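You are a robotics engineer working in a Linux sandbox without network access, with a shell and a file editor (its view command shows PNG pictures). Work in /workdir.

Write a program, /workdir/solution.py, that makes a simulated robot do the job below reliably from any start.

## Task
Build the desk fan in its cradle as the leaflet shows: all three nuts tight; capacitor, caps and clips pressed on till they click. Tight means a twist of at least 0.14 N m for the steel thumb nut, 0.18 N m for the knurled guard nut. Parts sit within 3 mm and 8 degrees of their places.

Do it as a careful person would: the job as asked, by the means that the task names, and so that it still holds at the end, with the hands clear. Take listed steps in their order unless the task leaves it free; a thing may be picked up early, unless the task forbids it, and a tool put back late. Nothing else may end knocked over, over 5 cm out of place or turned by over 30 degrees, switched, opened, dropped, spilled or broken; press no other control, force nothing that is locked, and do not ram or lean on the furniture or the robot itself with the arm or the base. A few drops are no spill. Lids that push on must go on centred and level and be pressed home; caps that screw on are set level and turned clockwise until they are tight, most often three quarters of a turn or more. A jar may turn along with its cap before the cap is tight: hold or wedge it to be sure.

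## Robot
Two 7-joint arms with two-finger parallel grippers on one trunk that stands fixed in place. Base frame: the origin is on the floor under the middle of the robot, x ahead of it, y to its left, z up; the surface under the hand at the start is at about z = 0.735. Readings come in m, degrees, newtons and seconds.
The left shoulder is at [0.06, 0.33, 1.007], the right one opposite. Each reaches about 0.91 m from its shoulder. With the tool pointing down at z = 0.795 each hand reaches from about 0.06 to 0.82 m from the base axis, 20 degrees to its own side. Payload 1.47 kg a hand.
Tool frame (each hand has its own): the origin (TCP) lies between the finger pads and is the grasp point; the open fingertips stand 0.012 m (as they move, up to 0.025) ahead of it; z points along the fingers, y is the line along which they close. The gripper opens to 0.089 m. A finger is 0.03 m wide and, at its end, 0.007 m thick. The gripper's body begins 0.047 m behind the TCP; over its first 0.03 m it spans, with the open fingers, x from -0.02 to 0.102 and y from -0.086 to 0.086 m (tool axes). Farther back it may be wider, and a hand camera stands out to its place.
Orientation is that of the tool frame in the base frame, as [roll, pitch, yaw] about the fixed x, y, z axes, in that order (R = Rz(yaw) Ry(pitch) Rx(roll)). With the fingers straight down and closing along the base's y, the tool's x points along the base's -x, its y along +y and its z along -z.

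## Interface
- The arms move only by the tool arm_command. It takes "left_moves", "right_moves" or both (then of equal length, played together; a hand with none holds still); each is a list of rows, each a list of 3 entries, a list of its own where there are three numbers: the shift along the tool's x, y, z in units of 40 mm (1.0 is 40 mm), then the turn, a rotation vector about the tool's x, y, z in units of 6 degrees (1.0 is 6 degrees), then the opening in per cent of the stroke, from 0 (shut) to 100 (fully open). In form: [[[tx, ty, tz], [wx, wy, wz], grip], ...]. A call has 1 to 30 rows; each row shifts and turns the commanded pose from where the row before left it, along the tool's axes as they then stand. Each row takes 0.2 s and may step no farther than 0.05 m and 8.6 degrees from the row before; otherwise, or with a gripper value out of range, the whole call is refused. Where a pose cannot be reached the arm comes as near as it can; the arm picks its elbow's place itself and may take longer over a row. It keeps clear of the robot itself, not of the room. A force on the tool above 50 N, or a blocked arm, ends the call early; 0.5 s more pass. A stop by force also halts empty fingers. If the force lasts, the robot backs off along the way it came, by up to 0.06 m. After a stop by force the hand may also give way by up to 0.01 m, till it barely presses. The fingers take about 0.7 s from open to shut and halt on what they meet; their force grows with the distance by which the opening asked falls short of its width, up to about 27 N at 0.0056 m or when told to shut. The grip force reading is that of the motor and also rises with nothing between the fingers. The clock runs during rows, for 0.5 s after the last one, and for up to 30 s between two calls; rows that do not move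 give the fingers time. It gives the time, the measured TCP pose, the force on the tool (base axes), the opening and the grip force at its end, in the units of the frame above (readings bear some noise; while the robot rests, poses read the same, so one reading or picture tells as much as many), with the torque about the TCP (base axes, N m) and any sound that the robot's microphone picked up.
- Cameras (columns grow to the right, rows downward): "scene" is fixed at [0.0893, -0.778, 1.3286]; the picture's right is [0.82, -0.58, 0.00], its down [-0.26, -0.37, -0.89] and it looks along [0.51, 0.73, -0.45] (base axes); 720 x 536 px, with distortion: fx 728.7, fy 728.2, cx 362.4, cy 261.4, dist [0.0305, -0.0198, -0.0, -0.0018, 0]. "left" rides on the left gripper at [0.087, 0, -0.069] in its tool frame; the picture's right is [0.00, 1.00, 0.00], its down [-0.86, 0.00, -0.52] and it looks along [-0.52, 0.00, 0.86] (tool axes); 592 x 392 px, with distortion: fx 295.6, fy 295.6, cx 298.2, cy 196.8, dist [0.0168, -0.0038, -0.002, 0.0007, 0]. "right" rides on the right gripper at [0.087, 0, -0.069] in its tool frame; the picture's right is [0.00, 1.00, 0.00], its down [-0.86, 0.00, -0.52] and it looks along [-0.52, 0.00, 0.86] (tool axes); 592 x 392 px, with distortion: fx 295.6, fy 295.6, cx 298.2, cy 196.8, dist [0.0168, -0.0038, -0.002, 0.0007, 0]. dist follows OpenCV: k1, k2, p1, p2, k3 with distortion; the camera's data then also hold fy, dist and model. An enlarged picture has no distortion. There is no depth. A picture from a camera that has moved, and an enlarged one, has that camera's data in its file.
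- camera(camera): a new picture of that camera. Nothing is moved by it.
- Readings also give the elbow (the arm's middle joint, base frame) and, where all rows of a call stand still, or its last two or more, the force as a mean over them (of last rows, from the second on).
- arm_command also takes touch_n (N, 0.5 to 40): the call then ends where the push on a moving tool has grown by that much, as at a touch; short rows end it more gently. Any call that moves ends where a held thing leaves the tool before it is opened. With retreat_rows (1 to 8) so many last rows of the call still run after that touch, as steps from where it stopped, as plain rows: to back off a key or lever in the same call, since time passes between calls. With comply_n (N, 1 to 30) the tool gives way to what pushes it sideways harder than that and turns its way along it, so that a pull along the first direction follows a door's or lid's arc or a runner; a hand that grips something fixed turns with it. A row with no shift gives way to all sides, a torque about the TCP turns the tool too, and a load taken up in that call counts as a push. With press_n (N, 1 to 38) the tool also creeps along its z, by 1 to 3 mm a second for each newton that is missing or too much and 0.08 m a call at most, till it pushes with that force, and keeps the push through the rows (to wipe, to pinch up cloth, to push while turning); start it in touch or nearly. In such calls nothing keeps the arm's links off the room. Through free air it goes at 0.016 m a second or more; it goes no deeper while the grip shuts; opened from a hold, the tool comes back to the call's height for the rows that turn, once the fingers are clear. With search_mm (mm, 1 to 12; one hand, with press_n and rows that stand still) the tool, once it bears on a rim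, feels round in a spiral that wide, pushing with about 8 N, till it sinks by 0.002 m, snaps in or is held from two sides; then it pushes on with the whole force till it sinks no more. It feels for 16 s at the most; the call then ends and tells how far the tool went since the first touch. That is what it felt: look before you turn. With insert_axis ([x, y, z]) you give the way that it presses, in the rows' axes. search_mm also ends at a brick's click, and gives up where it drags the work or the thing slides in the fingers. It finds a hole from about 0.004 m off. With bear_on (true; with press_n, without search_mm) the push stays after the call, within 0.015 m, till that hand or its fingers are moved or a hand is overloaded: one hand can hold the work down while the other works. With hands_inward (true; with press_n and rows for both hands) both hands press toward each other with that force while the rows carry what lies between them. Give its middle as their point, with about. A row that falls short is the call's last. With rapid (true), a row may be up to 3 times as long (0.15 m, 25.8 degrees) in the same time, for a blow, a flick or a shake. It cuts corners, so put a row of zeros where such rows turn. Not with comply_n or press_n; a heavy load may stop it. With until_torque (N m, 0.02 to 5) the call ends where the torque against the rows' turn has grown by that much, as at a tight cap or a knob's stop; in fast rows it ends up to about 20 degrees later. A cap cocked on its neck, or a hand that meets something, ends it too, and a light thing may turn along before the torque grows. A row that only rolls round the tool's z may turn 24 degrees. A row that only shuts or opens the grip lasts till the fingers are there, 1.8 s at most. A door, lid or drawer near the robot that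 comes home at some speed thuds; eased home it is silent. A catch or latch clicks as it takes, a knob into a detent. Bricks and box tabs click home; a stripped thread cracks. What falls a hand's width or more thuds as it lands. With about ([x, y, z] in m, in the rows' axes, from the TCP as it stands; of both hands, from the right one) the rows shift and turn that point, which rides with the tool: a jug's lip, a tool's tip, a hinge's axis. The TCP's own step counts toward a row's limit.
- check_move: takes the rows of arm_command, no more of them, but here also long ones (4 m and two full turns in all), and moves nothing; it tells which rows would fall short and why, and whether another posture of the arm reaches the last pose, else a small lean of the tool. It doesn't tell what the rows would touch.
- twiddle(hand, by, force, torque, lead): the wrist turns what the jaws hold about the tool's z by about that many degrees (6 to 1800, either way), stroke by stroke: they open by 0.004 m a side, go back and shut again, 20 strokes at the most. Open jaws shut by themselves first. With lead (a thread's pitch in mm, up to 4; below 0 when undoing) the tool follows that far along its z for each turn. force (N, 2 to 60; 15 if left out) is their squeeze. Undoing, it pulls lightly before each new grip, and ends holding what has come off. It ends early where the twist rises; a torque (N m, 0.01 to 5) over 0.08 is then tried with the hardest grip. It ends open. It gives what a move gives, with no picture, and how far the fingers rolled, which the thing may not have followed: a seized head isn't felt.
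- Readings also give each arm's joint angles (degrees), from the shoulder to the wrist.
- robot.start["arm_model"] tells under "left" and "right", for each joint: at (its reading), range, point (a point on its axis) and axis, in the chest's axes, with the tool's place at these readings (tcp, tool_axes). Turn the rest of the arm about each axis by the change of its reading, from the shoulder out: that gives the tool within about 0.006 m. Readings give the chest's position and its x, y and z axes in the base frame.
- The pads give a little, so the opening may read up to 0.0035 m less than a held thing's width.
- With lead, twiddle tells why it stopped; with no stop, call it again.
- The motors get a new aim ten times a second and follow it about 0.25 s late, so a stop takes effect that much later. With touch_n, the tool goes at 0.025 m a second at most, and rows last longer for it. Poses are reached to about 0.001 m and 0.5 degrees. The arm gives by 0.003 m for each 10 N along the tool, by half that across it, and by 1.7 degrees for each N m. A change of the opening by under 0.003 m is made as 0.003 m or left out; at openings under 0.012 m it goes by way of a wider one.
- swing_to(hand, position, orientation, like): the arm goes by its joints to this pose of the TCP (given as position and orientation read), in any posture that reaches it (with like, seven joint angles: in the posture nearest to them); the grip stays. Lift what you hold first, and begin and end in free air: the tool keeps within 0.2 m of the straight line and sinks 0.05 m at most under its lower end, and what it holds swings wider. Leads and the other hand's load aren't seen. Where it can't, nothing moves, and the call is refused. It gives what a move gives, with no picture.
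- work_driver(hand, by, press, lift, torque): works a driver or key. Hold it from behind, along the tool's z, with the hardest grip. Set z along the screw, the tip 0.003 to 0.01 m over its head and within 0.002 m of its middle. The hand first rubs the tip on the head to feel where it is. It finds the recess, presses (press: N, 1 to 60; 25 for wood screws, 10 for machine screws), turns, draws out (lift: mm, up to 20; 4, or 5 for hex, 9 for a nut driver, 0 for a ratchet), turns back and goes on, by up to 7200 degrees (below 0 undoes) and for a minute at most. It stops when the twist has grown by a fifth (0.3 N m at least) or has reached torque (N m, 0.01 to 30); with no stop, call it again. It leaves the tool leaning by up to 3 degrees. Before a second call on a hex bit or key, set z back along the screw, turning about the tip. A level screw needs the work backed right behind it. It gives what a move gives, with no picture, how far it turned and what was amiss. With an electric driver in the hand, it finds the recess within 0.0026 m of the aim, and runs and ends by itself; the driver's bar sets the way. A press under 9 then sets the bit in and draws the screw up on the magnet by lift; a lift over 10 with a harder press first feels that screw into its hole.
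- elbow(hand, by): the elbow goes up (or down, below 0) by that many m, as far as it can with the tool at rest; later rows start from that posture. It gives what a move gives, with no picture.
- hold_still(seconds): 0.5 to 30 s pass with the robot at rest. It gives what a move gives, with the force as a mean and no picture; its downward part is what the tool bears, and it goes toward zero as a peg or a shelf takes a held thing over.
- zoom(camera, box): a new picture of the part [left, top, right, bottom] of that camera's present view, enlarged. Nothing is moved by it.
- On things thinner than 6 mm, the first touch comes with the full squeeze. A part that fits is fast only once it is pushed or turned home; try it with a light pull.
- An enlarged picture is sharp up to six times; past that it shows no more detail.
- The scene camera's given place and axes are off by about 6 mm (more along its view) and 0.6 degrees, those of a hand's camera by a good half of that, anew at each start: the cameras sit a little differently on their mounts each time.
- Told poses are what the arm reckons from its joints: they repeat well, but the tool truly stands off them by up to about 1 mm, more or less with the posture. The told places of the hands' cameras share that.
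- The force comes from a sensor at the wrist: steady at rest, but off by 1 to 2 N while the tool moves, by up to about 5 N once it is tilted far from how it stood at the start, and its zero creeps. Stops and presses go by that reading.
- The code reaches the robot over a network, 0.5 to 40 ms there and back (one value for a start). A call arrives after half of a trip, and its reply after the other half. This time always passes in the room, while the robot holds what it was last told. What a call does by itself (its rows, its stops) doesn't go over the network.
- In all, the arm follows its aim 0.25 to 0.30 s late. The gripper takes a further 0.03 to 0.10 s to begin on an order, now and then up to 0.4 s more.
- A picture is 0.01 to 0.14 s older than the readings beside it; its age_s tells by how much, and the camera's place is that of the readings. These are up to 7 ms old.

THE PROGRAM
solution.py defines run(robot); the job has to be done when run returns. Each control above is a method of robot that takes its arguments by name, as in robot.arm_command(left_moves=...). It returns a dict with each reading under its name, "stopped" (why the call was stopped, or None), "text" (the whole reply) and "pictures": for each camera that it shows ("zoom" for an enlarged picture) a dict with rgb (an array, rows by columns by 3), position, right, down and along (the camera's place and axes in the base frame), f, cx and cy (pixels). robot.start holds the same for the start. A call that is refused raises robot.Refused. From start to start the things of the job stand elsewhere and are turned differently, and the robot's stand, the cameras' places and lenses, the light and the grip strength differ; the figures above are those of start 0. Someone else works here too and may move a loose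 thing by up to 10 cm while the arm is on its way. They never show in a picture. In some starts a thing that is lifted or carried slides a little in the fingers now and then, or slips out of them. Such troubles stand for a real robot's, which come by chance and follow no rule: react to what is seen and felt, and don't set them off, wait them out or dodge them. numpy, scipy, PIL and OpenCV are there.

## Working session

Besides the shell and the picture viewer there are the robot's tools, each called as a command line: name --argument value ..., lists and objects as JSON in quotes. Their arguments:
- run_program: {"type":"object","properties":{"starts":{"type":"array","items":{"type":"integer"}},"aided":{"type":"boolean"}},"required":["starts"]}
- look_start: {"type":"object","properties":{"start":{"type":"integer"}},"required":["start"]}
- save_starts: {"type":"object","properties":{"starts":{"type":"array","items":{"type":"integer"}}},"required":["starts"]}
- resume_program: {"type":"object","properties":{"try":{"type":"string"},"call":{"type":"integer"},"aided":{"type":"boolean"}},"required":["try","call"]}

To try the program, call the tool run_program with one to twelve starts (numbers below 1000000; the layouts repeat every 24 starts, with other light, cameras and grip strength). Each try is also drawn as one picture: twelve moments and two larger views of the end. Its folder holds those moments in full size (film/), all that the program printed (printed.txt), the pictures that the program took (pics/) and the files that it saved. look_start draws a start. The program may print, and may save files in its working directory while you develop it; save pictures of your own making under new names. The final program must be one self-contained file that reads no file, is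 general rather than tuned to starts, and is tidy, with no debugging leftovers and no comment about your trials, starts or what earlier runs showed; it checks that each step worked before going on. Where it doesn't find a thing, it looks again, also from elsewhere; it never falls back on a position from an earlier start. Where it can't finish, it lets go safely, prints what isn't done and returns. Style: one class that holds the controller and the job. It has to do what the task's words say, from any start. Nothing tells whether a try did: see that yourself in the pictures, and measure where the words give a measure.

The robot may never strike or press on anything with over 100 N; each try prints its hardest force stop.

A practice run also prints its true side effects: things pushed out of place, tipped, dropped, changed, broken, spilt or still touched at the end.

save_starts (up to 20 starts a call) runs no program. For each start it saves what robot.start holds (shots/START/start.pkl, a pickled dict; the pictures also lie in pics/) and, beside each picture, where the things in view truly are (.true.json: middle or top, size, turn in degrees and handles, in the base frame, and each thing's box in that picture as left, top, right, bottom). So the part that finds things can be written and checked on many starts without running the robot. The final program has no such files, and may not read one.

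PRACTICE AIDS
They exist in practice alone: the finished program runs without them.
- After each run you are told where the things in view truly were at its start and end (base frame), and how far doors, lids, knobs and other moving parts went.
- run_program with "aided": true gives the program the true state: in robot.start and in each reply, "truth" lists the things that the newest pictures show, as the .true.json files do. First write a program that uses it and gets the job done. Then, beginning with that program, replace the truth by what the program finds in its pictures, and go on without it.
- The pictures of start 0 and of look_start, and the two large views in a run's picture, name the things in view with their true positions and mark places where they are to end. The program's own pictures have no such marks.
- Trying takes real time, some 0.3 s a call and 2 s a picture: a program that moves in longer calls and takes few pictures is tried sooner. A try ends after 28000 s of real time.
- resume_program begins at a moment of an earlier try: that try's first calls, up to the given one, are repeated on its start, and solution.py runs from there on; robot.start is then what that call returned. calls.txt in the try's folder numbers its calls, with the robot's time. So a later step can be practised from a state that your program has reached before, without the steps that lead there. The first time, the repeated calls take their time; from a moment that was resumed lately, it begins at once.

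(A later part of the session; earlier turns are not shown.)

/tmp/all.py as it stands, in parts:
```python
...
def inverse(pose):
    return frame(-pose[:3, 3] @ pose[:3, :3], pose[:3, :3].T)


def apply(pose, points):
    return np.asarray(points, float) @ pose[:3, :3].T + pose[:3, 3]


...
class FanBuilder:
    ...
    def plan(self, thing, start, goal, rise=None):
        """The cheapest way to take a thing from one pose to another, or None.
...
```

```bash
cd /workdir; cat src/e_vision* src/f_control*
```

```text
# ---------------------------------------------------------------- seeing

MARGIN = 250


def camera_pose(shot):
    return frame(shot["position"], Rotation.from_matrix(np.c_[shot["right"], shot["down"], shot["along"]]).as_matrix())


def develop(shot, hand, tool, width):
    """A picture with what is needed to measure in it; `told` is its camera's pose before calibration."""
    rgb, told = np.asarray(shot["rgb"], np.float32), camera_pose(shot)
    return Record(hand=hand, tool=tool, fingers=finger_shape(width), told=told, pose=told, rgb=rgb,
                  focal=shot["f"], centre=np.array([shot["cx"], shot["cy"]]), size=np.array(rgb.shape[1::-1]),
                  tone=cv2.GaussianBlur(16 * np.sqrt(rgb + 4), (0, 0), 1.0), slopes=None, masks={})


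def project(picture, points):
    local = apply(inverse(picture.pose), points)
    return local[..., :2] / np.maximum(local[..., 2:], 1e-6) * picture.focal + picture.centre


def unproject(picture, pixel, height):
    """The point at a height that a pixel shows."""
    eye, ray = picture.pose[:3, 3], picture.pose[:3, :3] @ np.r_[(pixel - picture.centre) / picture.focal, 1]
    return eye + ray * (height - eye[2]) / min(ray[2], -0.05)


def scale(picture, point):
    """Pixels for each mm at a point."""
    return picture.focal * MM / max(apply(inverse(picture.pose), point)[2], 0.03)


def in_view(picture, points, others=(), border=3):
    """Which points lie in the picture and are hidden neither by the fingers nor by the other things."""
    pixels = project(picture, points)
    seen = np.all((pixels > border) & (pixels < picture.size - 1 - border), axis=1)
    for shape, pose in [(picture.fingers, picture.tool)] + [(other.kind.shape, other.pose) for other in others]:
        back = inverse(pose)
        seen[seen] = ~hidden(shape, apply(back, points[seen]), apply(back, picture.pose[:3, 3]))
    return seen


def outline(picture, shape, pose, others=(), clip=True, thin=1):
    """The visible edge points of a shape, their pixels and the normals there."""
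    points, tangents = edges(shape, apply(inverse(pose), picture.pose[:3, 3]), thin)
    points, tangents = apply(pose, points), tangents @ pose[:3, :3].T
    pixels = project(picture, points)
    along = project(picture, points + MM * tangents) - pixels
    length = np.linalg.norm(along, axis=1)
    keep = length > 0.25 * scale(picture, pose[:3, 3])
    if clip:
        keep &= in_view(picture, points, others)
    return points[keep], pixels[keep], along[keep, ::-1] * [1, -1] / length[keep, None]


def sample(image, pixels):
    pixels = np.asarray(pixels, np.float32)
    return cv2.remap(image, pixels[..., 0], pixels[..., 1], cv2.INTER_LINEAR, borderMode=cv2.BORDER_REPLICATE)


def nearest_edges(picture, pixels, normals, spread):
    """For each pixel, how far along its normal the likeliest edge lies, and a weight from 0 to 1."""
    steps = np.arange(-int(2.5 * spread) - 3, int(2.5 * spread) + 4)
    line = pixels[:, None] + steps[:, None] * normals[:, None]
    tone = sum(sample(picture.tone, line + side * normals[:, None, ::-1] * [1, -1]) for side in (-1.5, 0, 1.5)) / 3
    slope = np.linalg.norm(tone[:, 2:] - tone[:, :-2], axis=2) / 2
    before, here, after = slope[:, :-2], slope[:, 1:-1], slope[:, 2:]
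    offset = steps[2:-2] + np.clip((before - after) / np.minimum(before - 2 * here + after, -1e-6) / 2, -0.5, 0.5)
    weight = (here >= before) * (here > after) * (here > 2) * here / (here + 8) * np.exp(-(offset / spread) ** 2 / 2)
    best = np.arange(len(pixels)), weight.argmax(1)
    return offset[best], weight[best]


def edge_equations(picture, shape, pose, spread, others, pivot):
    """Weighted misses of a shape's edges (mm) and their slopes by the shape's and by the camera's pose."""
    points, pixels, normals = outline(picture, shape, pose, others)
    if len(points) < 5:
        return np.zeros(0), np.zeros((0, 12)), np.zeros(0)
    magnify = scale(picture, pivot)
    offset, weight = nearest_edges(picture, pixels, normals, max(spread * magnify, 0.9))
    local = apply(inverse(picture.pose), points)
    by_local = np.c_[normals, -np.sum(normals * local[:, :2], axis=1) / local[:, 2]] * picture.focal / local[:, 2:]
    by_point = by_local @ picture.pose[:3, :3].T
    slopes = np.c_[by_point * MM, np.radians(np.cross(points - pivot, by_point)),
                   -by_local * MM, -np.radians(np.cross(local, by_local))]
    trust = np.sqrt(weight) / np.hypot(1.5, 0.8 * magnify)
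    return offset * trust, slopes * trust[:, None], weight


def fit(pictures, shape, pose, freedom, reach=3.0, others=(), axes=np.eye(3), pivot=None, mount_freedom=None):
    """Moves a shape till its edges lie on those in the pictures, which may start `reach` mm off.

    `freedom` is how far it may shift (mm) and turn (degrees) along `axes`. With `mount_freedom` the pictures'
    camera may shift and turn on its mount too. Returns the pose and how well the edges are borne out (0 to 1).
    """
    sigma = np.r_[freedom, np.zeros(6) if mount_freedom is None else mount_freedom] + 1e-4
    pivot = apply(pose, shape.middle) if pivot is None else pivot
    start, total, support = pose, np.zeros(12), 0.0
    mount = inverse(pictures[0].told) @ pictures[0].pose
    for spread in [*np.geomspace(reach, 0.35, int(4 + 2.5 * np.log(reach / 0.35))), 0.35]:
        parts = [edge_equations(picture, shape, pose, spread, others, pivot + axes @ total[:3] * MM)
                 for picture in pictures]
        misses, slopes, weights = (np.concatenate(column) for column in zip(*parts))
        support = weights.sum() / (len(weights) + 10)
        slopes[:, :3], slopes[:, 3:6] = slopes[:, :3] @ axes, slopes[:, 3:6] @ axes
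        total += np.linalg.solve(slopes.T @ slopes + np.diag(sigma ** -2), slopes.T @ misses - total / sigma ** 2)
        pose = shifted(turned(start, axes @ total[3:6], pivot), axes @ total[:3] * MM)
        if mount_freedom is not None:
            for picture in pictures:
                picture.pose = picture.told @ mount @ frame(total[6:9] * MM, turn(total[9:]))
    return pose, support


def colour_mask(picture, colour):
    if colour not in picture.masks:
        hsv = cv2.cvtColor(cv2.GaussianBlur(picture.rgb, (0, 0), 0.7) / 255, cv2.COLOR_RGB2HSV)
        hue, saturation, value = cv2.split(hsv)
        (hue0, hue1), (saturation0, saturation1), (value0, value1) = COLOURS[colour]
        mask = (((hue - hue0) % 360 <= hue1 - hue0) & (saturation >= saturation0) & (saturation <= saturation1)
                & (value >= value0) & (value <= value1))
        mat = (hue > 75) & (hue < 175) & (saturation > 0.16) & (value > 0.22) & (colour != "green")
        picture.masks[colour] = (mask & ~mat).astype(np.float32)
    return picture.masks[colour]


def colour_share(pictures, kind, pose, others=()):
    """How much of what is seen of a part's spot has the part's colour."""
    spot, right, count = apply(pose, kind.spot), 0.0, 0
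    for picture in pictures:
        seen = in_view(picture, spot, others)
        right += sample(colour_mask(picture, kind.colour), project(picture, spot)[None])[0] @ seen
        count += seen.sum()
    return right / max(count, 4)


def slope_maps(picture):
    """How strongly an edge with each of twelve normals shows at each pixel."""
    if picture.slopes is None:
        dx, dy = (cv2.Sobel(picture.tone, -1, *order, scale=1 / 8) for order in ((1, 0), (0, 1)))
        slopes = np.array([np.linalg.norm(dx * np.cos(angle) + dy * np.sin(angle), axis=2)
                           for angle in np.arange(12) * np.pi / 12], np.float32)
        slopes = np.maximum(slopes - np.roll(slopes, 6, 0) - 1, 0)
        picture.slopes = np.pad((255 * slopes / (slopes + 8)).astype(np.uint8), [(0, 0)] + [(MARGIN, MARGIN + 1)] * 2)
    return picture.slopes


def foreground(picture, magnify):
    """Where the picture differs from what surrounds it."""
    if "foreground" not in picture.masks:
        small = cv2.resize(picture.tone, None, fx=0.25, fy=0.25, interpolation=cv2.INTER_AREA).astype(np.uint8)
        ground = cv2.resize(cv2.medianBlur(small, 2 * int(12 * magnify) + 1), picture.size.tolist())
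        picture.masks["foreground"] = np.linalg.norm(picture.tone - ground, axis=2) > 14
    return picture.masks["foreground"]


def colour_patches(picture, kind, rest):
    """Groups of pixels on which the middle of a resting part's spot might lie."""
    spot = apply(rest, kind.spot)
    magnify = scale(picture, unproject(picture, picture.size / 2, spot[:, 2].mean()))
    radii = np.linalg.norm((spot - spot.mean(0))[:, :2], axis=1) / MM * magnify
    half = int(radii.max()) + 2
    out = np.hypot(*np.mgrid[-half:half + 1, -half:half + 1])
    kernel = sum(np.abs(out - radius) < 0.8 for radius in radii).astype(np.float32)
    mask = colour_mask(picture, kind.colour) * foreground(picture, magnify)
    likely = cv2.filter2D(mask, -1, kernel / kernel.sum()) > (0.7 if abs(rest[2, 2]) > 0.99 else 0.55)
    labels = cv2.connectedComponents(cv2.dilate(likely.astype(np.uint8), np.ones((5, 5))))[1]
    stride = max(1, round(1.3 * magnify))
    pixels = np.argwhere(labels[::stride, ::stride])[:, ::-1] * stride
    keys = labels[pixels[:, 1], pixels[:, 0]]
    for key in np.unique(keys):
        patch = pixels[keys == key]
        tiles = (patch - patch.min(0)) // int(50 * magnify) @ [1, 1000]
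        yield from (patch[tiles == tile] for tile in np.unique(tiles))


def best_match(picture, kind, rest, patch, yaws):
    """The score and pose of a resting part whose spot lies in the patch, over all of the yaws."""
    middle, anchor, maps = apply(rest, kind.spot).mean(0), patch.mean(0), slope_maps(picture)
    place, best = unproject(picture, anchor, middle[2]), (-1,)
    for yaw in yaws:
        pose = shifted(turned(rest, yaw * UP, middle), place - middle)
        _, pixels, normals = outline(picture, kind.shape, pose, clip=False, thin=1 + len(kind.shape.points) // 250)
        bins = np.round(np.arctan2(normals[:, 1], normals[:, 0]) * 12 / np.pi).astype(int) % 12
        at = np.clip(np.round(pixels - anchor).astype(int), -MARGIN, MARGIN) + MARGIN
        offsets = np.ravel_multi_index((bins, at[:, 1], at[:, 0]), maps.shape)
        scores = maps.ravel()[(patch @ [1, maps.shape[2]])[:, None] + offsets].mean(1) / 255
        if scores.max() > best[0]:
            best = scores.max(), shifted(pose, unproject(picture, patch[scores.argmax()], middle[2]) - place)
    return best


def search(picture, kind, rest, allowed, most=4):
    """Poses in which a part, resting like `rest` and turned any way, fits the picture; the best come first."""
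    height = apply(rest, kind.spot)[:, 2].mean()
    period = max(kind.period, 1) if abs(rest[2, 2]) > 0.99 else 360
    patches = [patch for patch in colour_patches(picture, kind, rest)
               if allowed(unproject(picture, patch.mean(0), height))]
    rough = sorted(((*best_match(picture, kind, rest, patch, np.arange(0, period, 15)), patch) for patch in patches),
                   key=lambda match: -match[0])[:most]
    yaws = np.arange(0, period, np.degrees(min(3 * MM / kind.shape.radius, 0.25)))
    fine = [best_match(picture, kind, rest, patch, yaws) for score, _, patch in rough if score > 0.1]
    return [pose for score, pose in sorted(fine, key=lambda match: -match[0]) if score > 0.15]


HANDS = ("left", "right")
TABLE = 0.735
SIDE = dict(left=1, right=-1)
VIEWS = ([(0.36, 0.24), (0.56, 0.3), (0.74, 0.27), (0.52, 0), (0.36, -0.24), (0.56, -0.3), (0.74, -0.27), (0.72, -0.02)],
         [(0.3, 0), (0.45, 0.36), (0.68, 0.38), (0.66, 0.12), (0.45, -0.1), (0.45, -0.38), (0.68, -0.38), (0.73, -0.14)])


class FanBuilder:
    """The controller of both arms, what it knows of the bench, and the job."""

    def __init__(self, robot):
        self.robot, self.reading = robot, robot.start
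        self.models = robot.start["arm_model"]
        self.chest = frame(robot.start["chest position"], np.transpose(robot.start["chest axes"]))
        self.shoulder = {hand: apply(self.chest, self.models[hand]["point"][0]) for hand in HANDS}
        self.offset = {hand: np.zeros(3) for hand in HANDS}
        self.aim = {hand: self.tool(hand) for hand in HANDS}
        self.opening = dict.fromkeys(HANDS, STROKE)
        self.lens = {hand: robot.start["pictures"][hand] for hand in HANDS}
        self.mount = {hand: np.eye(4) for hand in HANDS}
        self.camera = {hand: inverse(self.tool(hand)) @ camera_pose(self.lens[hand]) for hand in HANDS}
        self.table, self.cradle, self.things = TABLE, None, []
        self.load = dict.fromkeys(HANDS)
        self.working = None

    # ------------------------------------------------------------ moving

    def tool(self, hand):
        axes = Rotation.from_euler("xyz", self.reading[hand + "_orientation"], degrees=True).as_matrix()
        return frame(self.reading[hand + "_position"] + self.offset[hand], axes)

    def width(self, hand):
        return self.reading[hand + "_width"]

    def force(self, hand):
        return np.array(self.reading.get(hand + "_mean force", self.reading[hand + "_contact_force"]))

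    def posture(self, hand, tool):
        if stretch(self.shoulder[hand], tool) > ARM_LENGTH:
            return None
        return solve_arm(self.models[hand], inverse(self.chest) @ tool)

    def rows(self, hand, poses):
        steps = [inverse(a) @ b for a, b in zip([self.aim[hand]] + poses, poses)]
        grip = float(np.clip(100 * self.opening[hand] / STROKE, 0, 100))
        return [[(step[:3, 3] / 0.04).tolist(), (rotation_vector(step) / 6).tolist(), grip] for step in steps]

    def play(self, hand, poses, **options):
        """Moves through the poses, a row each; returns why it stopped early, or None."""
        while poses:
            batch, poses = poses[:30], poses[30:]
            self.reading = self.robot.arm_command(**{hand + "_moves": self.rows(hand, batch)}, **options)
            before, here, stopped = self.aim[hand], self.tool(hand), self.reading["stopped"]
            self.aim[hand] = batch[-1]
            if stopped or "press_n" in options:
                way = batch[-1][:3, 3] - before[:3, 3] + 1e-6 * before[:3, 2]
                self.aim[hand] = shifted(before, way * (way @ (here - before)[:3, 3]) / (way @ way))
            miss = inverse(self.aim[hand]) @ here
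            if np.linalg.norm(miss[:3, 3]) > 5 * MM or np.linalg.norm(rotation_vector(miss)) > 3:
                self.aim[hand] = here
            if stopped:
                return stopped
        return None

    def line(self, hand, start, goal, step=0.04, angle=7.0):
        """Poses along a straight line on which the last joint stays within its range."""
        shoulder = self.shoulder[hand]
        (swing0, azimuth0), (swing1, _) = attitude(start), attitude(goal)
        spin = (wrist_turn(shoulder, goal) - wrist_turn(shoulder, start)
                + wrap(bearing(wrist_line(shoulder, goal)) - bearing(wrist_line(shoulder, start))))
        if abs(wrap(spin)) < 12:
            spin = wrap(spin)
        way = goal[:3, 3] - start[:3, 3]
        count = int(max(np.linalg.norm(way) / step, (abs(spin) + np.linalg.norm(swing1 - swing0)) / angle)) + 1
        return [frame(start[:3, 3] + t * way, turn(swing0 + t * (swing1 - swing0)) @ tool_axes(azimuth0 + t * spin))
                for t in np.arange(1, count + 1) / count]

    def move(self, hand, goal, step=0.04, rest=0, **options):
        return self.play(hand, self.line(hand, self.aim[hand], goal, step) + [goal] * rest, **options)

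    def set_opening(self, hand, opening):
        self.opening[hand] = min(opening, STROKE)
        self.play(hand, [self.aim[hand]])

    def swing(self, hand, goal):
        """Goes by the joints into the elbow-up posture for a pose; tells whether it could."""
        angles = self.posture(hand, goal)
        if angles is None:
            return False
        try:
            self.reading = self.robot.swing_to(
                hand=hand, position=(goal[:3, 3] - self.offset[hand]).tolist(), like=angles.tolist(),
                orientation=Rotation.from_matrix(goal[:3, :3]).as_euler("xyz", degrees=True).tolist())
        except self.robot.Refused:
            return False
        arrived = np.linalg.norm((self.tool(hand) - goal)[:3, 3]) < 5 * MM and not self.reading["stopped"]
        self.aim[hand] = goal if arrived else self.tool(hand)
        return arrived


    def obstacles(self, without=None):
        clouds = [apply(thing.pose, thing.kind.shape.skin) for thing in self.things if thing is not without]
        return np.vstack(clouds + [apply(self.cradle.pose, KEEP_OUT)])

    def lifts(self, hand, poses):
        """How much each pose has to be raised to keep the hand and its load well above everything."""
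        load = self.load[hand]
        body = hand_skin(self.opening[hand] if load is None else load.kind.width)
        if load:
            body = np.vstack([body, apply(load.held, load.kind.shape.skin[::3])])

        def cells(points):
            return tuple(np.clip((points[:, :2] + (0, 0.75)) // 0.005, 0, 299).astype(int).T)

        cloud, heights = self.obstacles(load), np.full((300, 300), self.table, np.float32)
        np.maximum.at(heights, cells(cloud), cloud[:, 2])
        heights = cv2.dilate(heights, np.ones((7, 7))) + 0.02
        return np.array([max(0, (heights[cells(points)] - points[:, 2]).max())
                         for points in (apply(pose, body) for pose in poses)])

    def travel(self, hand, goal):
        """Goes up, across and down to a pose, clear of all that is known."""
        start = self.aim[hand]
        poses = [start] + self.line(hand, start, goal, step=0.02)
        heights = np.array([pose[2, 3] for pose in poses]) + self.lifts(hand, poses)
        heights = maximum_filter1d(heights, 3)
        heights = np.minimum(np.maximum.accumulate(heights), np.maximum.accumulate(heights[::-1])[::-1])
        path = [start]
        for pose in [shifted(pose, (height - pose[2, 3]) * UP) for pose, height in zip(poses, heights)] + [goal]:
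            inward = -heading(bearing(wrist_line(self.shoulder[hand], pose)))
            pose = shifted(pose, max(stretch(self.shoulder[hand], pose) - ARM_LENGTH - 2 * MM, 0) * inward)
            path += self.line(hand, path[-1], pose, step=0.03, angle=8)
        if self.play(hand, path[1:] + [goal]) or np.linalg.norm((self.tool(hand) - goal)[:3, 3]) > 4 * MM:
            raise RuntimeError(f"the {hand} hand did not get where it was sent")

    def take_turn(self, hand):
        """Parks the other hand, and gives this one its elbow-up posture back."""
        if self.working not in (None, hand):
            self.park(self.working)
        self.working = hand
        if abs(self.reading[hand + "_joint angles"][2]) > 12:
            high = shifted(self.aim[hand], (self.lifts(hand, [self.aim[hand]])[0] + 0.04) * UP)
            if self.posture(hand, high) is not None:
                self.move(hand, high)
                self.swing(hand, high)

    def park(self, hand):
        home = frame([0.33, 0.40 * SIDE[hand], 1.06], tool_axes(0))
        if self.cradle:
            self.travel(hand, home)
        self.swing(hand, home)
        self.working = None
```

```bash
cd /workdir; cat src/g_look* src/h_plan* src/i_job*
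```

```text
    # ------------------------------------------------------------ looking

    def picture(self, hand, box):
        shot = self.robot.zoom(camera=hand, box=[int(side) for side in box])["pictures"]["zoom"]
        picture = develop(shot, hand, self.tool(hand), self.width(hand))
        picture.told = shifted(picture.told, self.offset[hand])
        picture.pose = picture.told @ self.mount[hand]
        return picture

    def look(self, hand, point, radius):
        """An enlarged picture of all that lies within a radius of a point."""
        lens = self.lens[hand]
        local = apply(inverse(self.tool(hand) @ self.camera[hand] @ self.mount[hand]), point)
        size = np.array(lens["rgb"].shape[1::-1])
        half = np.minimum(max(1.15 * lens["f"] * radius / local[2], 33) * np.array([1.25, 1]), size / 2)
        middle = np.clip(local[:2] / local[2] * lens["f"] + (lens["cx"], lens["cy"]), half, size - half)
        return self.picture(hand, np.round(np.r_[middle - half, middle + half]))

    def look_at(self, hand, kind, pose):
        return self.look(hand, apply(pose, kind.shape.middle), max(kind.shape.radius + 0.01, 0.03))

    def survey(self, places):
        """Pictures from high above places on the bench."""
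        pictures, axes = [], tool_axes(0, -20)
        for hand in HANDS:
            for x, y in places:
                goal = frame((x, y, self.table + 0.4) - axes @ CAMERA_PLACE, axes)
                if (y >= 0) != (hand == "left") or self.posture(hand, goal) is None:
                    continue
                if self.cradle:
                    self.take_turn(hand)
                    self.travel(hand, goal)
                else:
                    self.swing(hand, goal)
                pictures += [self.picture(hand, (left, 0, left + 300, 250)) for left in (30, 262)]
            if not self.cradle:
                self.park(hand)
        return pictures

    def on_bench(self, point):
        if not self.cradle:
            return 0.35 < point[0] < 0.85 and abs(point[1]) < 0.3
        x, y, _ = apply(inverse(self.cradle.pose), point) / MM
        return (-520 < x < 480 and (-200 if abs(x) < 220 else -300) < y < 390
                and not any(x0 < x < x1 and y0 < y < y1 for x0, x1, y0, y1, _, _ in NEIGHBOURS))

    def find(self, pictures, kind, rests, known):
        """The things of a kind that the pictures show apart from the known ones, the likeliest first."""
        clouds = np.vstack([np.zeros((1, 3))] + [apply(thing.pose, thing.kind.shape.skin) for thing in known])
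        tree, sightings = cKDTree(clouds), []

        def free(picture, point):
            sight = point + np.outer(np.linspace(-0.1, 0.4, 70), picture.pose[:3, 3] - point)
            return self.on_bench(point) and tree.query(sight, distance_upper_bound=5 * MM)[0].min() > 5 * MM

        for picture, rest in product(pictures, rests):
            for pose in search(picture, kind, resting(kind, self.table, rest), lambda point: free(picture, point)):
                pose, support = fit([picture], kind.shape, pose, [4, 4, 0.7, 0, 0, 4], 2, known)
                seen = len(outline(picture, kind.shape, pose, known)[0])
                whole = len(outline(picture, kind.shape, pose, clip=False)[0])
                score = support * min(seen / whole / 0.8, 1) * colour_share([picture], kind, pose, known)
                if free(picture, apply(pose, kind.spot).mean(0)):
                    sightings.append(Record(kind=kind, pose=pose, score=score, seated=False, picture=picture))
        found = []
        for thing in sorted(sightings, key=lambda thing: -thing.score):
            middles = [apply(other.pose, kind.shape.middle) for other in found + [thing]]
            if thing.score > 0.25 and all(np.linalg.norm(other - middles[-1]) > 1.3 * kind.shape.radius for other in middles[:-1]):
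                found.append(thing)
        return found

    def calibrate(self, hand):
        """Looks at the cradle from all round, to learn how the camera sits and where this arm has the cradle."""
        middle, pictures = apply(self.cradle.pose, (0, 0, 0.035)), []
        outward = bearing(middle - self.shoulder[hand])
        for azimuth, tilt in ((-140, -15), (-80, 8), (-40, -31), (0, 8), (40, -31), (80, 8), (140, -15)):
            axes = tool_axes(outward + azimuth, tilt)
            goal = frame(middle - axes @ (0.25 * CAMERA_SIGHT + CAMERA_PLACE), axes)
            if self.posture(hand, goal) is not None and not self.lifts(hand, [goal])[0]:
                self.take_turn(hand)
                self.travel(hand, goal)
                pictures.append(self.look(hand, middle, 0.08))
        pose = self.cradle.pose
        for reach in (9, 3):
            pose, support = fit(pictures, CRADLE.shape, pose, [9, 9, 3, 0, 0, 2], reach, mount_freedom=[4] * 3 + [0.4] * 3)
        if support < 0.3:
            raise RuntimeError(f"the {hand} camera could not be calibrated on the cradle")
        self.mount[hand] = inverse(pictures[0].told) @ pictures[0].pose
        return pose

    def get_bearings(self):
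        """Finds the cradle, makes both arms agree on its place, and finds the parts."""
        for hand in HANDS:
            self.park(hand)
        pictures = self.survey(VIEWS[0])
        found = self.find(pictures, CRADLE, CRADLE.rests, [])
        if not found:
            found = self.find(self.survey(VIEWS[1]), CRADLE, CRADLE.rests, [])
        if not found:
            raise RuntimeError("the cradle was not found")
        self.cradle = found[0]
        self.cradle.seated, self.things = True, [self.cradle]
        seen = {hand: self.calibrate(hand) for hand in HANDS}
        self.cradle.pose = shifted(seen["left"], (seen["right"] - seen["left"])[:3, 3] / 2)
        self.table = self.cradle.pose[2, 3]
        for hand in HANDS:
            self.offset[hand] = (self.cradle.pose - seen[hand])[:3, 3]
            self.aim[hand] = shifted(self.aim[hand], self.offset[hand])
        for picture in pictures:
            picture.pose = shifted(picture.told, self.offset[picture.hand]) @ self.mount[picture.hand]
        self.take_stock(pictures)

    def take_stock(self, pictures):
        """Replaces what is known of the loose things by what the pictures show."""
        self.things = [thing for thing in self.things if thing.seated]
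        for kind in LOOSE:
            missing = kind.count - sum(thing.kind is kind for thing in self.things)
            if missing:
                self.things += self.find(pictures, kind, kind.rests, self.things)[:missing]

    # ------------------------------------------------------------ planning

    def strain(self, hand, tools, rise):
        """What each tool pose, and the one `rise` above it, asks of an arm; infinite where out of reach."""
        shoulder = self.shoulder[hand]
        length = np.maximum(stretch(shoulder, tools), stretch(shoulder, shifted(tools, rise * UP)))
        twist = np.abs(wrap(bearing(tools[:, :3, 1]) + 90 - bearing(wrist_line(shoulder, tools))))
        across = np.maximum(-SIDE[hand] * tools[:, 1, 3], 0)
        fine = ((length < ARM_LENGTH) & (twist < 158) & (across < 0.22)
                & (np.abs(tools[:, 2, 1]) < 0.2) & (tools[:, 2, 2] < -0.45))
        return np.where(fine, np.maximum(length - 0.6, 0) * 30 + (twist / 160) ** 2 + 5 * across, np.inf)

    def crowding(self, tool, kind, opening, cloud):
        """What it costs to come down to a pose among the obstacles; infinite where the hand would touch them."""
        boxes = np.vstack([hand_boxes(kind.width)[:2], hand_boxes(opening)])
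        middles, halves = apply(tool, boxes[:, :3] + boxes[:, 3:]) / 2 + tool[:3, 3] / 2, (boxes[:, 3:] - boxes[:, :3]) / 2
        low, high = (middles + sign * halves @ np.abs(tool[:3, :3].T) for sign in (-1, 1))
        if low[:4, 2].min() < self.table + MM or low[4:, 2].min() < self.table + 4 * MM:
            return np.inf
        cloud = cloud[np.all((cloud > low.min(0) - 0.007) & (cloud < high.max(0) + 0.007), axis=1)]
        gaps = np.full(len(boxes), 0.01)
        for rise in (0, 0.015, 0.04, 0.08):
            cloud = cloud[cloud[:, 2] > low[:, 2].min() + rise - 0.007]
            gaps = np.minimum(gaps, box_distance(boxes, apply(inverse(tool), cloud - rise * UP)))
            if gaps[:4].min() < 0.6 * MM or gaps[4:].min() < 2 * MM:
                return np.inf
        return (max(5 * MM - gaps[:4].min(), 0) + max(7 * MM - gaps[4:].min(), 0)) / (2 * MM)

    def plan(self, thing, start, goal, rise=None):
        """The cheapest way to take a thing from one pose to another, or None.

        With `rise` the goal is its final place, which it has to enter from that much higher.
        """
        kind, cloud, best = thing.kind, self.obstacles(thing), Record(cost=np.inf)
        clouds = [cloud[np.linalg.norm(cloud - pose[:3, 3], axis=1) < 0.3] for pose in (start, goal)]
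        matching = np.subtract.outer(kind.yaws, kind.yaws) % (kind.period or 1) == 0
        limit = np.inf
        for way in pinches(kind, rise is not None):
            if way.cost > min(best.cost, limit):
                break
            end = shifted(goal, max(-way.floor + 1.5 * MM, 0) * (way.floor < 0) * UP)
            tools = start @ way.grips, end @ way.grips
            strains = {hand: (self.strain(hand, tools[0], 0.05), self.strain(hand, tools[1], rise or 0.03)) for hand in HANDS}
            for gap in (5 * MM, 2.5 * MM):
                opening = kind.width + 2 * gap

                @cache
                def crowd(side, index):
                    cost = self.crowding(tools[side][index], kind, opening, clouds[side])
                    return np.inf if cost == np.inf or not side and fouls(kind, way.grips[index], opening) else cost

                for hand, (taking, placing) in strains.items():
                    costs = np.add.outer(taking, placing) + way.cost + (gap < 4 * MM) + 0.3 * (hand != self.working)
                    for cost, a, b in sorted((costs[a, b], a, b) for a, b in np.argwhere(matching & (costs < best.cost))):
                        cost += crowd(0, a) if cost < best.cost else 0
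                        cost += crowd(1, b) if cost < best.cost else 0
                        if cost < best.cost and all(self.posture(hand, tool) is not None for tool in (tools[0][a], tools[1][b])):
                            best = Record(cost=cost, hand=hand, way=way, grip=way.grips[a], opening=opening,
                                          goal=tools[1][b] @ inverse(way.grips[a]))
                            limit = min(limit, way.cost + 2.5)
        return best if best.cost < np.inf else None

    def free_spots(self, thing):
        """Places on the bench, well within reach, where a thing can be set down; the roomiest first."""
        tree = cKDTree(self.obstacles(thing)[:, :2])
        spots = np.array(list(product(np.arange(0.34, 0.64, 0.02), np.arange(-0.3, 0.31, 0.02))))
        room = np.minimum(tree.query(spots)[0] - thing.kind.shape.radius, 0.06)
        merit = room - 0.05 * np.linalg.norm(spots - (0.48, thing.pose[1, 3] / 2), axis=1)
        return [np.r_[spots[k], 0] for k in np.argsort(-merit)[:30:6] if room[k] > 0.005]

    def plan_relay(self, thing, goal, rise):
        """A way to set a thing down where it can be taken to its goal, or at least nearer to standing."""
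        kind = thing.kind
        for spot in self.free_spots(thing):
            if kind is ROTOR and slant(thing.pose) > 45:
                rests = [upright(spot, yaw) @ resting(kind, self.table, (0, 90, 0)) for yaw in range(0, 360, 45)]
            else:
                rests = [upright(spot + self.table * UP, bearing(goal[:3, 0]) + yaw) for yaw in (0, 45, -45, 90)]
            for rest in rests[:None if kind.period or kind is ROTOR else 1]:
                plan = self.plan(thing, thing.pose, rest)
                if plan and self.plan(thing, rest, goal, rise):
                    return plan
        return None

    # ------------------------------------------------------------ taking and placing

    def others(self, thing):
        return [other for other in self.things
                if other is not thing and np.linalg.norm((other.pose - thing.pose)[:3, 3]) < 0.22]

    def refit(self, pictures, thing, freedom, reach, **options):
        """Measures a thing anew, close to where it was; tells whether the pictures show it there."""
        others = self.others(thing)
        pose, support = fit(pictures, thing.kind.shape, thing.pose, freedom, reach, others, **options)
        shown = support > 0.22 and colour_share(pictures, thing.kind, pose, others) > 0.5
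        if shown:
            thing.pose = pose
        return shown

    def take(self, thing, plan):
        """Picks a thing up as planned, after a close look at it."""
        hand, kind = plan.hand, thing.kind
        self.take_turn(hand)
        self.opening[hand] = min(plan.opening + 0.02, STROKE)
        tool = thing.pose @ plan.grip
        self.travel(hand, shifted(tool, 0.06 * UP))
        pictures, level = [self.look_at(hand, kind, thing.pose)], [3, 3, 0.5, 0, 0, 3 * (kind.period > 0 or slant(thing.pose) > 45)]
        if not self.refit(pictures, thing, level, 4):
            raise RuntimeError(f"the {kind.name} is not where it was")
        self.set_opening(hand, plan.opening)
        if self.move(hand, shifted(thing.pose @ plan.grip, 0.015 * UP), step=0.015) or self.move(
                hand, thing.pose @ plan.grip, step=0.005, rest=1, touch_n=6):
            raise RuntimeError(f"the fingers met something on the way to the {kind.name}")
        pictures.append(self.look_at(hand, kind, thing.pose))
        if not self.refit(pictures, thing, level, 1.5):
            raise RuntimeError(f"the {kind.name} is not between the fingers")
        if np.linalg.norm((thing.pose @ plan.grip - self.tool(hand))[:3, 3]) > 1.2 * MM:
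            self.move(hand, thing.pose @ plan.grip, rest=1)
        self.set_opening(hand, 0)
        thing.held = inverse(self.tool(hand)) @ thing.pose
        thing.held[1, 3] = inverse(plan.grip)[1, 3]
        thing.width = self.width(hand)
        self.load[hand] = thing
        if not -4.5 * MM < thing.width - kind.width < 2 * MM:
            raise RuntimeError(f"the fingers did not close on the {kind.name}")
        self.move(hand, shifted(self.aim[hand], 0.02 * UP), step=0.007, rest=1)
        self.weigh_up(hand)

    def weigh_up(self, hand):
        """Measures how the load sits in the fingers."""
        thing, tool = self.load[hand], self.tool(hand)
        thing.pose = tool @ thing.held
        if self.width(hand) < thing.width - 2 * MM:
            raise RuntimeError(f"the {thing.kind.name} has slipped out of the fingers")
        picture = self.look_at(hand, thing.kind, thing.pose)
        pose, support = fit([picture], thing.kind.shape, thing.pose, [2, 1, 2, 1, 3, 1], 2, axes=tool[:3, :3],
                            pivot=apply(tool, (0, 0, 0.02)))
        return pose, support

    def tool_for(self, hand, goal):
        """The tool pose that brings the load to a pose."""
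        return goal @ inverse(self.load[hand].held)

    def let_go(self, hand, opening):
        thing = self.load[hand]
        thing.pose = self.tool(hand) @ thing.held
        self.set_opening(hand, opening)
        self.load[hand] = None

    def relay(self, thing, plan):
        """Sets the load down on the bench."""
        hand = plan.hand
        self.travel(hand, shifted(self.tool_for(hand, plan.goal), 0.012 * UP))
        self.weigh_up(hand)
        self.move(hand, shifted(self.tool_for(hand, plan.goal), -1 * MM * UP), step=0.003, touch_n=3)
        self.let_go(hand, plan.opening)
        thing.pose[2, 3] -= apply(thing.pose, thing.kind.shape.skin)[:, 2].min() - self.table
        self.move(hand, shifted(self.aim[hand], 0.06 * UP), step=0.015)

    def insert(self, step, plan):
        """Brings the load over its peg or hole and lowers it to its seat."""
        hand, thing = plan.hand, self.load[plan.hand]

        def at(height):
            goal = shifted(plan.goal, (height - step.release) * UP)
            if step.host is ROTOR:
                rotor = self.seated(ROTOR).pose
                tip = apply(rotor, (0, 0, 0.12))
                goal[:2, 3] += (tip - plan.goal[:3, 3])[:2] * np.clip((height - step.entry + 0.03) / 0.02, 0, 1)
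            return self.tool_for(hand, goal)

        self.travel(hand, at(step.entry + 0.012))
        self.weigh_up(hand)
        if step.host is ROTOR:
            rotor = self.seated(ROTOR)
            picture = self.look(hand, apply(rotor.pose, (0, 0, 0.1)), 0.04)
            self.refit([picture], rotor, [0, 0, 0, 2, 2, 0], 3, pivot=rotor.pose[:3, 3])
        self.move(hand, at(step.entry + 0.004), rest=1)
        heights = np.linspace(step.entry + 0.004, step.release - 2 * MM, int((step.entry - step.release) / 0.004) + 3)
        self.play(hand, [at(height) for height in heights[1:]], touch_n=4)
        return (self.tool(hand) @ thing.held)[2, 3] - self.table

    def seated(self, kind):
        return next(thing for thing in self.things if thing.kind is kind and thing.seated)

    def do(self, step):
        kind = step.kind
        seat = self.cradle.pose @ step.seat
        goal = shifted(seat, (step.release - step.seat[2, 3]) * UP)
        rise = step.entry - step.release + 0.008
        for _ in range(3):
            loose = [thing for thing in self.things if thing.kind is kind and not thing.seated]
            plans = [(self.plan(thing, thing.pose, goal, rise), thing) for thing in loose]
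            plans = [entry for entry in plans if entry[0]]
            if plans:
                break
            thing = loose[0]
            plan = self.plan_relay(thing, goal, rise)
            self.take(thing, plan)
            self.relay(thing, plan)
        plan, thing = min(plans, key=lambda entry: entry[0].cost)
        self.take(thing, plan)
        self.insert(step, plan)
        hand = plan.hand
        self.let_go(hand, plan.opening)
        self.move(hand, shifted(self.aim[hand], 0.05 * UP), step=0.015, rest=1)
        thing.pose, thing.seated = shifted(plan.goal, (step.seat[2, 3] - step.release) * UP), True
        self.refit([self.look_at(hand, kind, thing.pose)], thing, [0.3, 0.3, 3, 2, 2, 1], 3, pivot=thing.pose[:3, 3])
```

View /workdir/leaflet.png

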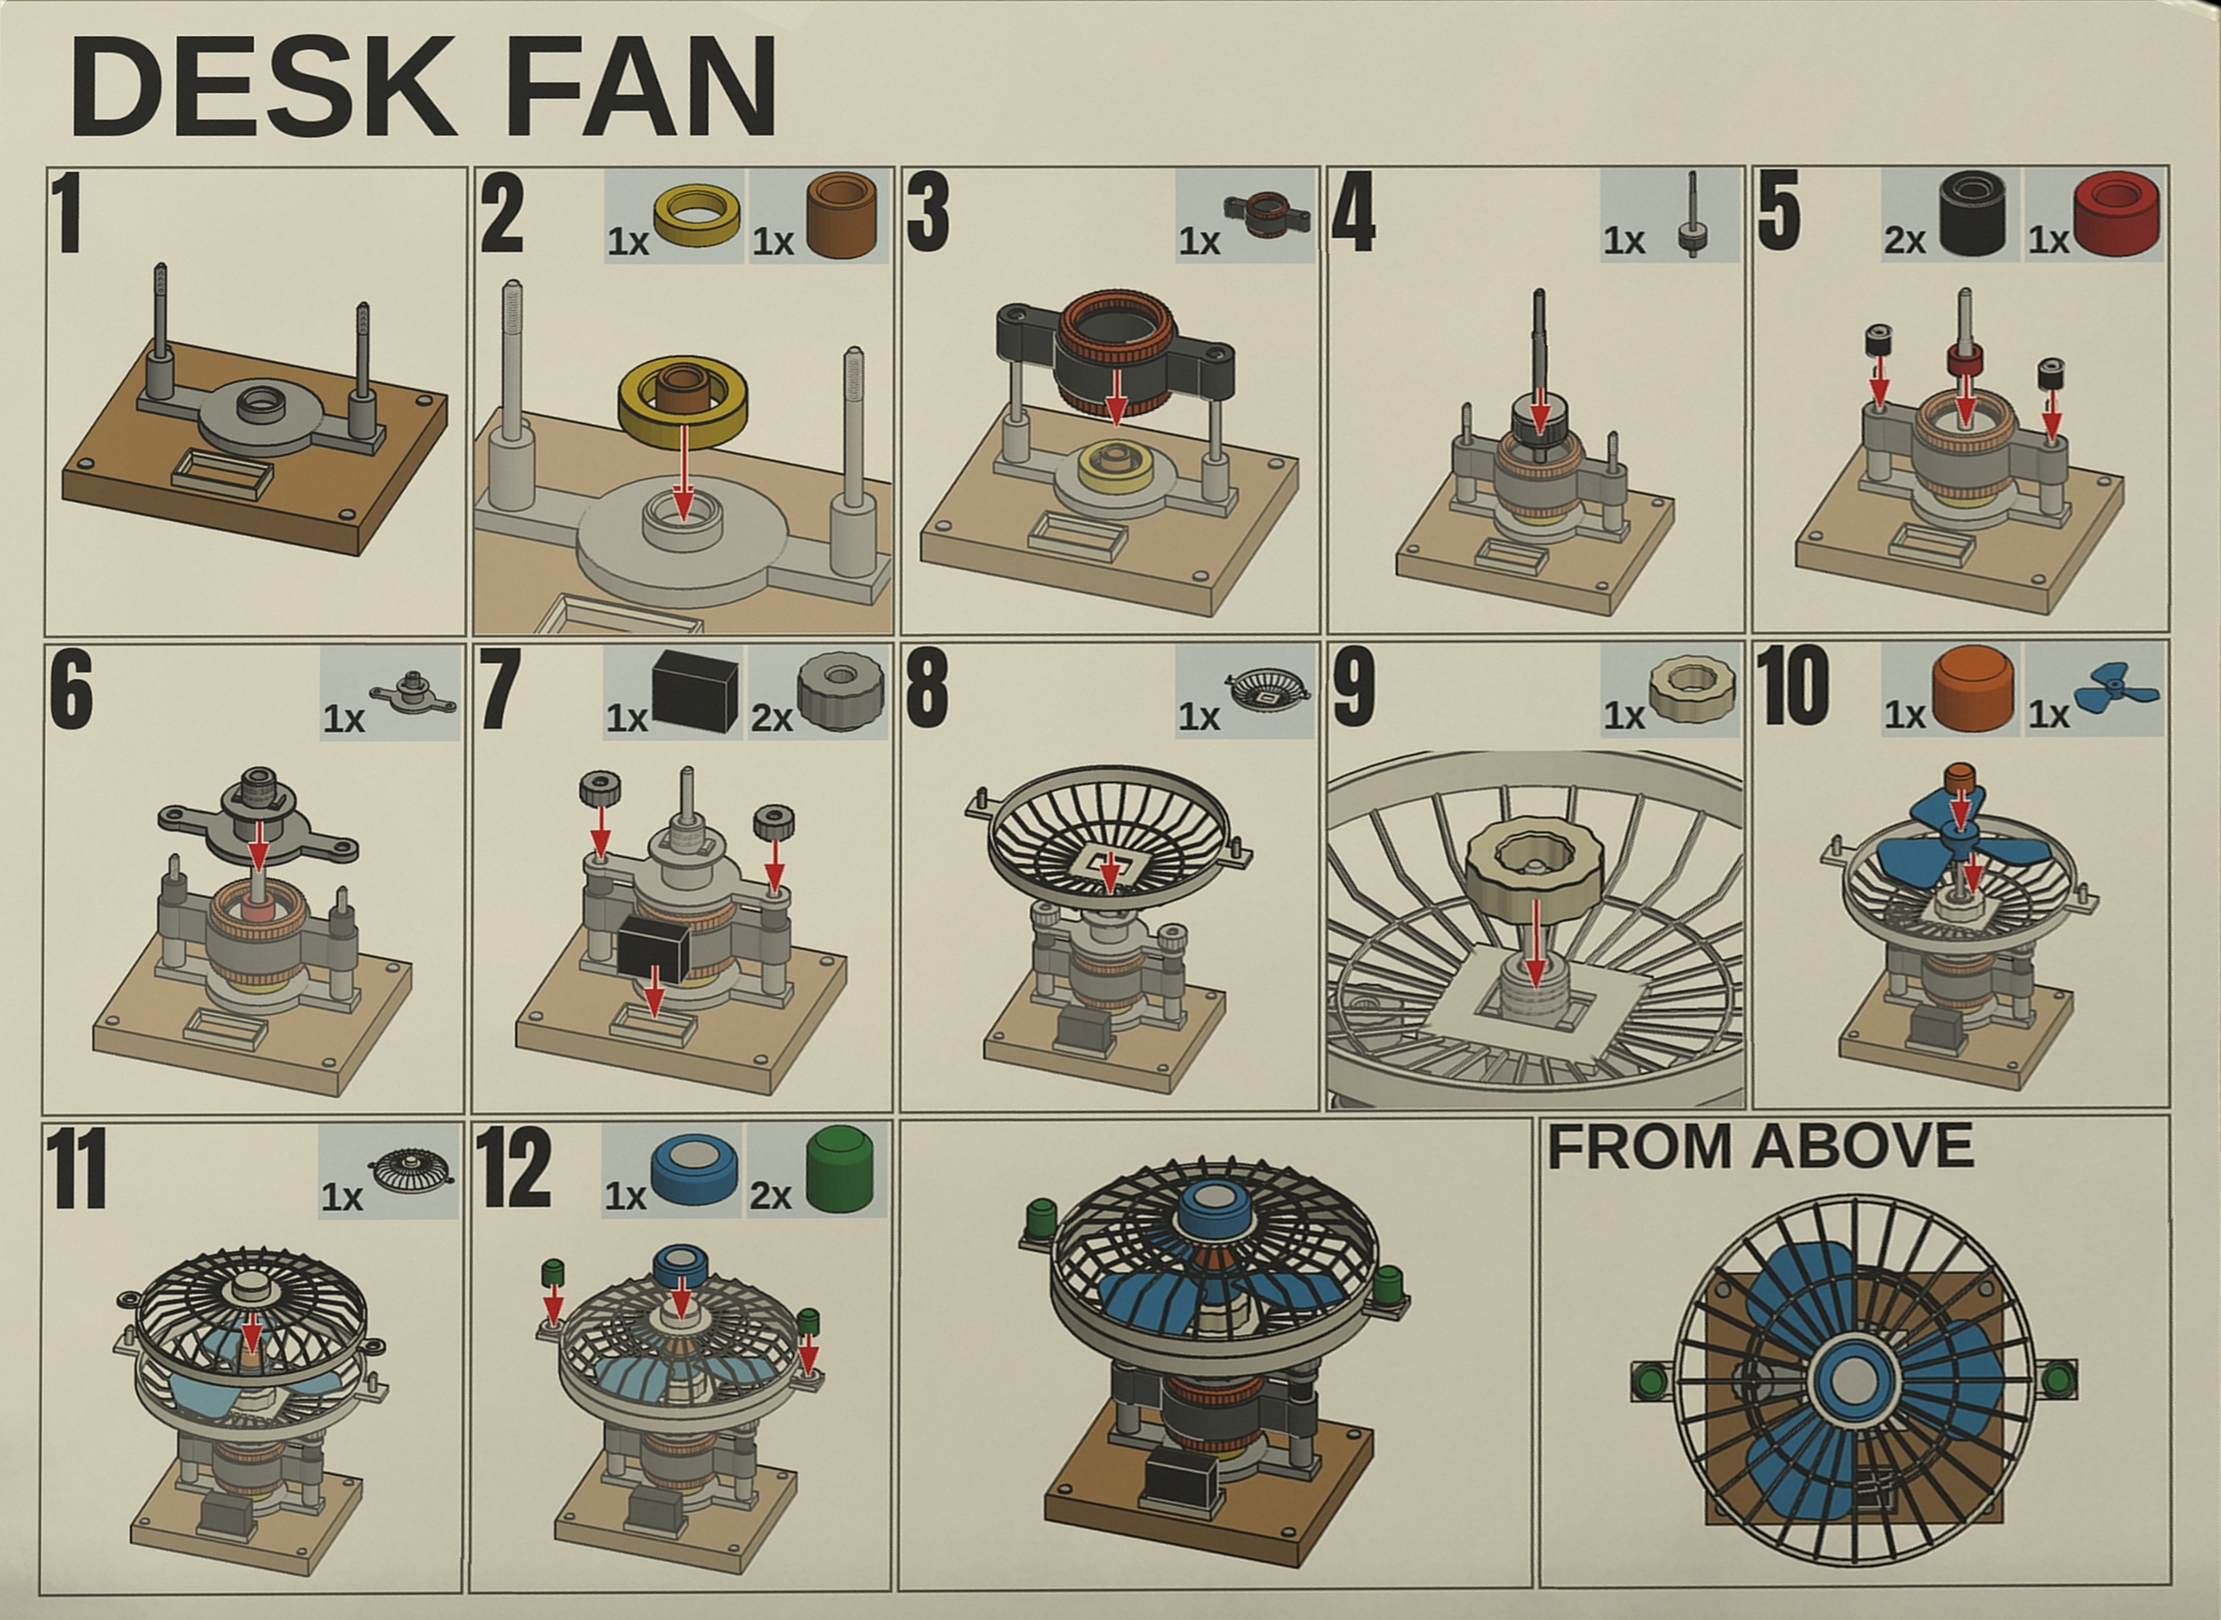

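View /workdir/start0/pics/000_scene.png

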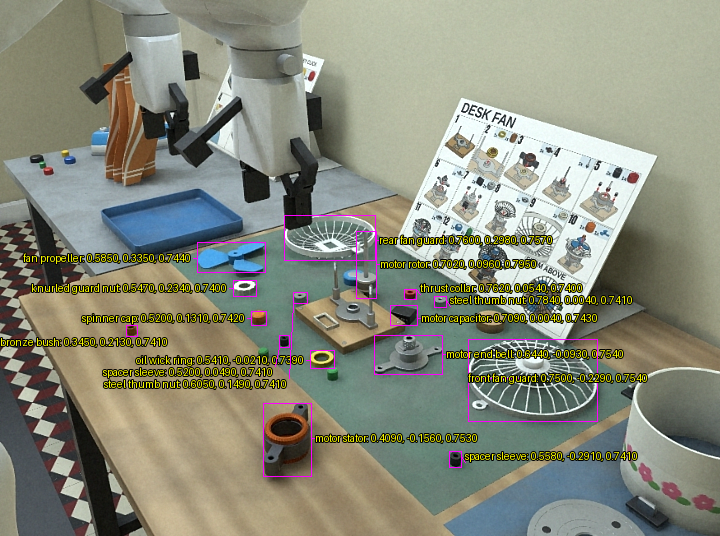

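```bash
cd /workdir; cat dev/lib.py; cat dev/x.py; ls runs; ls runs/010_start4
```

```text
import glob,pickle,json,sys,time
open('/tmp/all.py','w').write(_src:=''.join(open(f).read() for f in sorted(glob.glob('/workdir/src/*.py')))); exec(compile(_src,'/tmp/all.py','exec'))
np.set_printoptions(precision=2,suppress=True,linewidth=170)
NAMES={'bronze bush':BUSH,'oil wick ring':RING,'motor stator':STATOR,'motor rotor':ROTOR,'thrust collar':COLLAR,'spacer sleeve':SLEEVE,'motor end bell':BELL,'rear fan guard':REAR_GUARD,'fan propeller':PROPELLER,'front fan guard':FRONT_GUARD,'steel thumb nut':NUT,'motor capacitor':CAPACITOR,'knurled guard nut':GUARD_NUT,'spinner cap':SPINNER}
def truth(s):
    T={}
    for f in glob.glob(f'/workdir/shots/{s%24}/pics/*.true.json'):
        for t in json.load(open(f))['things']: T[(t['name'],tuple(t['centre']))]=t
    return list(T.values())
def survey(s): return [develop(p,p['hand'],p['tool'],STROKE) for p in pickle.load(open(f'/workdir/runs/008_start{s}/survey.pkl','rb'))]
def draw(p,items,name,k=1):
    im=cv2.resize(p.rgb[:,:,::-1].astype('u1'),None,fx=k,fy=k,interpolation=cv2.INTER_CUBIC)
    for shape,pose in items:
        for u in outline(p,shape,pose)[1]: cv2.circle(im,tuple(int(((a+.5)*k-.5)*16) for a in u),12,(255,0,255),-1,cv2.LINE_AA,4)
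    cv2.imwrite(name,im)
def old(f):
    d=pickle.load(open(f[:-4]+'.pkl','rb')); d['rgb']=cv2.imread(f)[:,:,::-1]; h=f[-6]
    p=develop(d,h,frame(*d['tool']),d['width']); c={'l':[0.02,-1.13,-3.76,.24,.18,.17],'r':[-4.0,1.68,-2.71,-.37,.06,.14]}[h]
    p.pose=p.told@frame(np.array(c[:3])*MM,turn(c[3:])); return p
def olds(*pats): return [old(f) for p in pats for f in sorted(glob.glob(f'/workdir/runs/006_start1/{p}.png'))]
def climb(P,build,x,steps=(2,1,.5,.25),fix=()):
    """coordinate search on edge support; build(x)->(shape,pose)"""
    def sc(x,s):
        sh,T=build(Record(**x)); w=[]
        for p in P:
            _,u,n=outline(p,sh,T)
            if len(u)>3: w.append(nearest_edges(p,u,n,max(1,s*0.6*scale(p,T[:3,3])))[1])
        return np.concatenate(w).mean()
    for s in steps:
        b=sc(x,s)
        for it in range(6):
            moved=False
            for k in x:
                if k in fix: continue
                for d in (s,-s):
                    y={**x,k:x[k]+d}; v=sc(y,s)
                    if v>b+1e-4: x,b,moved=y,v,True; break
            if not moved: break
    print(round(b,2),', '.join(f'{k}={v:.1f}' for k,v in x.items())); return x
def crop(p,k,T,name,z=3):
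    draw(p,[(k.shape,T)],'/tmp/t.png',z); im=cv2.imread('/tmp/t.png'); u=(project(p,apply(T,k.shape.middle))*z).astype(int)
    im=cv2.copyMakeBorder(im,400,400,400,400,0); cv2.imwrite(name,im[u[1]+175:u[1]+625,u[0]+175:u[0]+625])
KINDS={k.name:k for k in LOOSE+[CRADLE]}
def fake(s,upto=None):
    b=FanBuilder(Record(start=pickle.load(open(f'/workdir/shots/{s}/start.pkl','rb'))))
    b.things=[Record(kind=KINDS[n],pose=T,seated=n=='cradle') for n,T in pickle.load(open(f'/workdir/dev/things{s}.pkl','rb'))]; b.cradle=b.things[0]; return b
t=[t for t in b.things if t.kind is BUSH][0]; st=JOB[0]
plan=b.plan(t,t.pose,b.cradle.pose@st.seat,0.014); b.take(t,plan); h=plan.hand
try:
    for i in range(2): b.reading=b.robot.hold_still(seconds=2); b.weigh_up(h)
    b.move(h,shifted(b.aim[h],0.04*UP),step=0.02); b.weigh_up(h)
    for i in range(4): b.move(h,shifted(b.aim[h],[-0.028,-0.008,0]),step=0.03); b.weigh_up(h)
    for i in range(3): b.move(h,shifted(b.aim[h],[0,0,0.04*(-1)**i]),step=0.045); b.weigh_up(h)
finally:
    b.reading=b.robot.hold_still(seconds=2); L(b.reading['text'])
003_start3
004_start0
005_start0
006_start1
007_start0
008_start10
008_start11
008_start16
008_start23
008_start4
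008_start5
008_start7
008_start8
009_start4
010_start4
calls.txt
f001.jpg
f002.jpg
f003.jpg
f004.jpg
f005.jpg
f006.jpg
f007.jpg
f008.jpg
f009.jpg
film
film.png
log.txt
pics
printed.txt
solution.py
```

```bash
cd /workdir; python3 - <<'P'
p='src/i_job.py'; s=open(p).read()
s=s.replace("""                            pivot=apply(tool, (0, 0, 0.02)))
        return pose, support
""","""                            pivot=apply(tool, (0, 0, 0.02)))
        if support > 0.25:
            thing.pose, thing.held = pose, inverse(tool) @ pose
""")
s=s.replace("""        thing.held[1, 3] = inverse(plan.grip)[1, 3]
""","")
open(p,'w').write(s)
P
dev/mk 8
```

```text
(no output)
```

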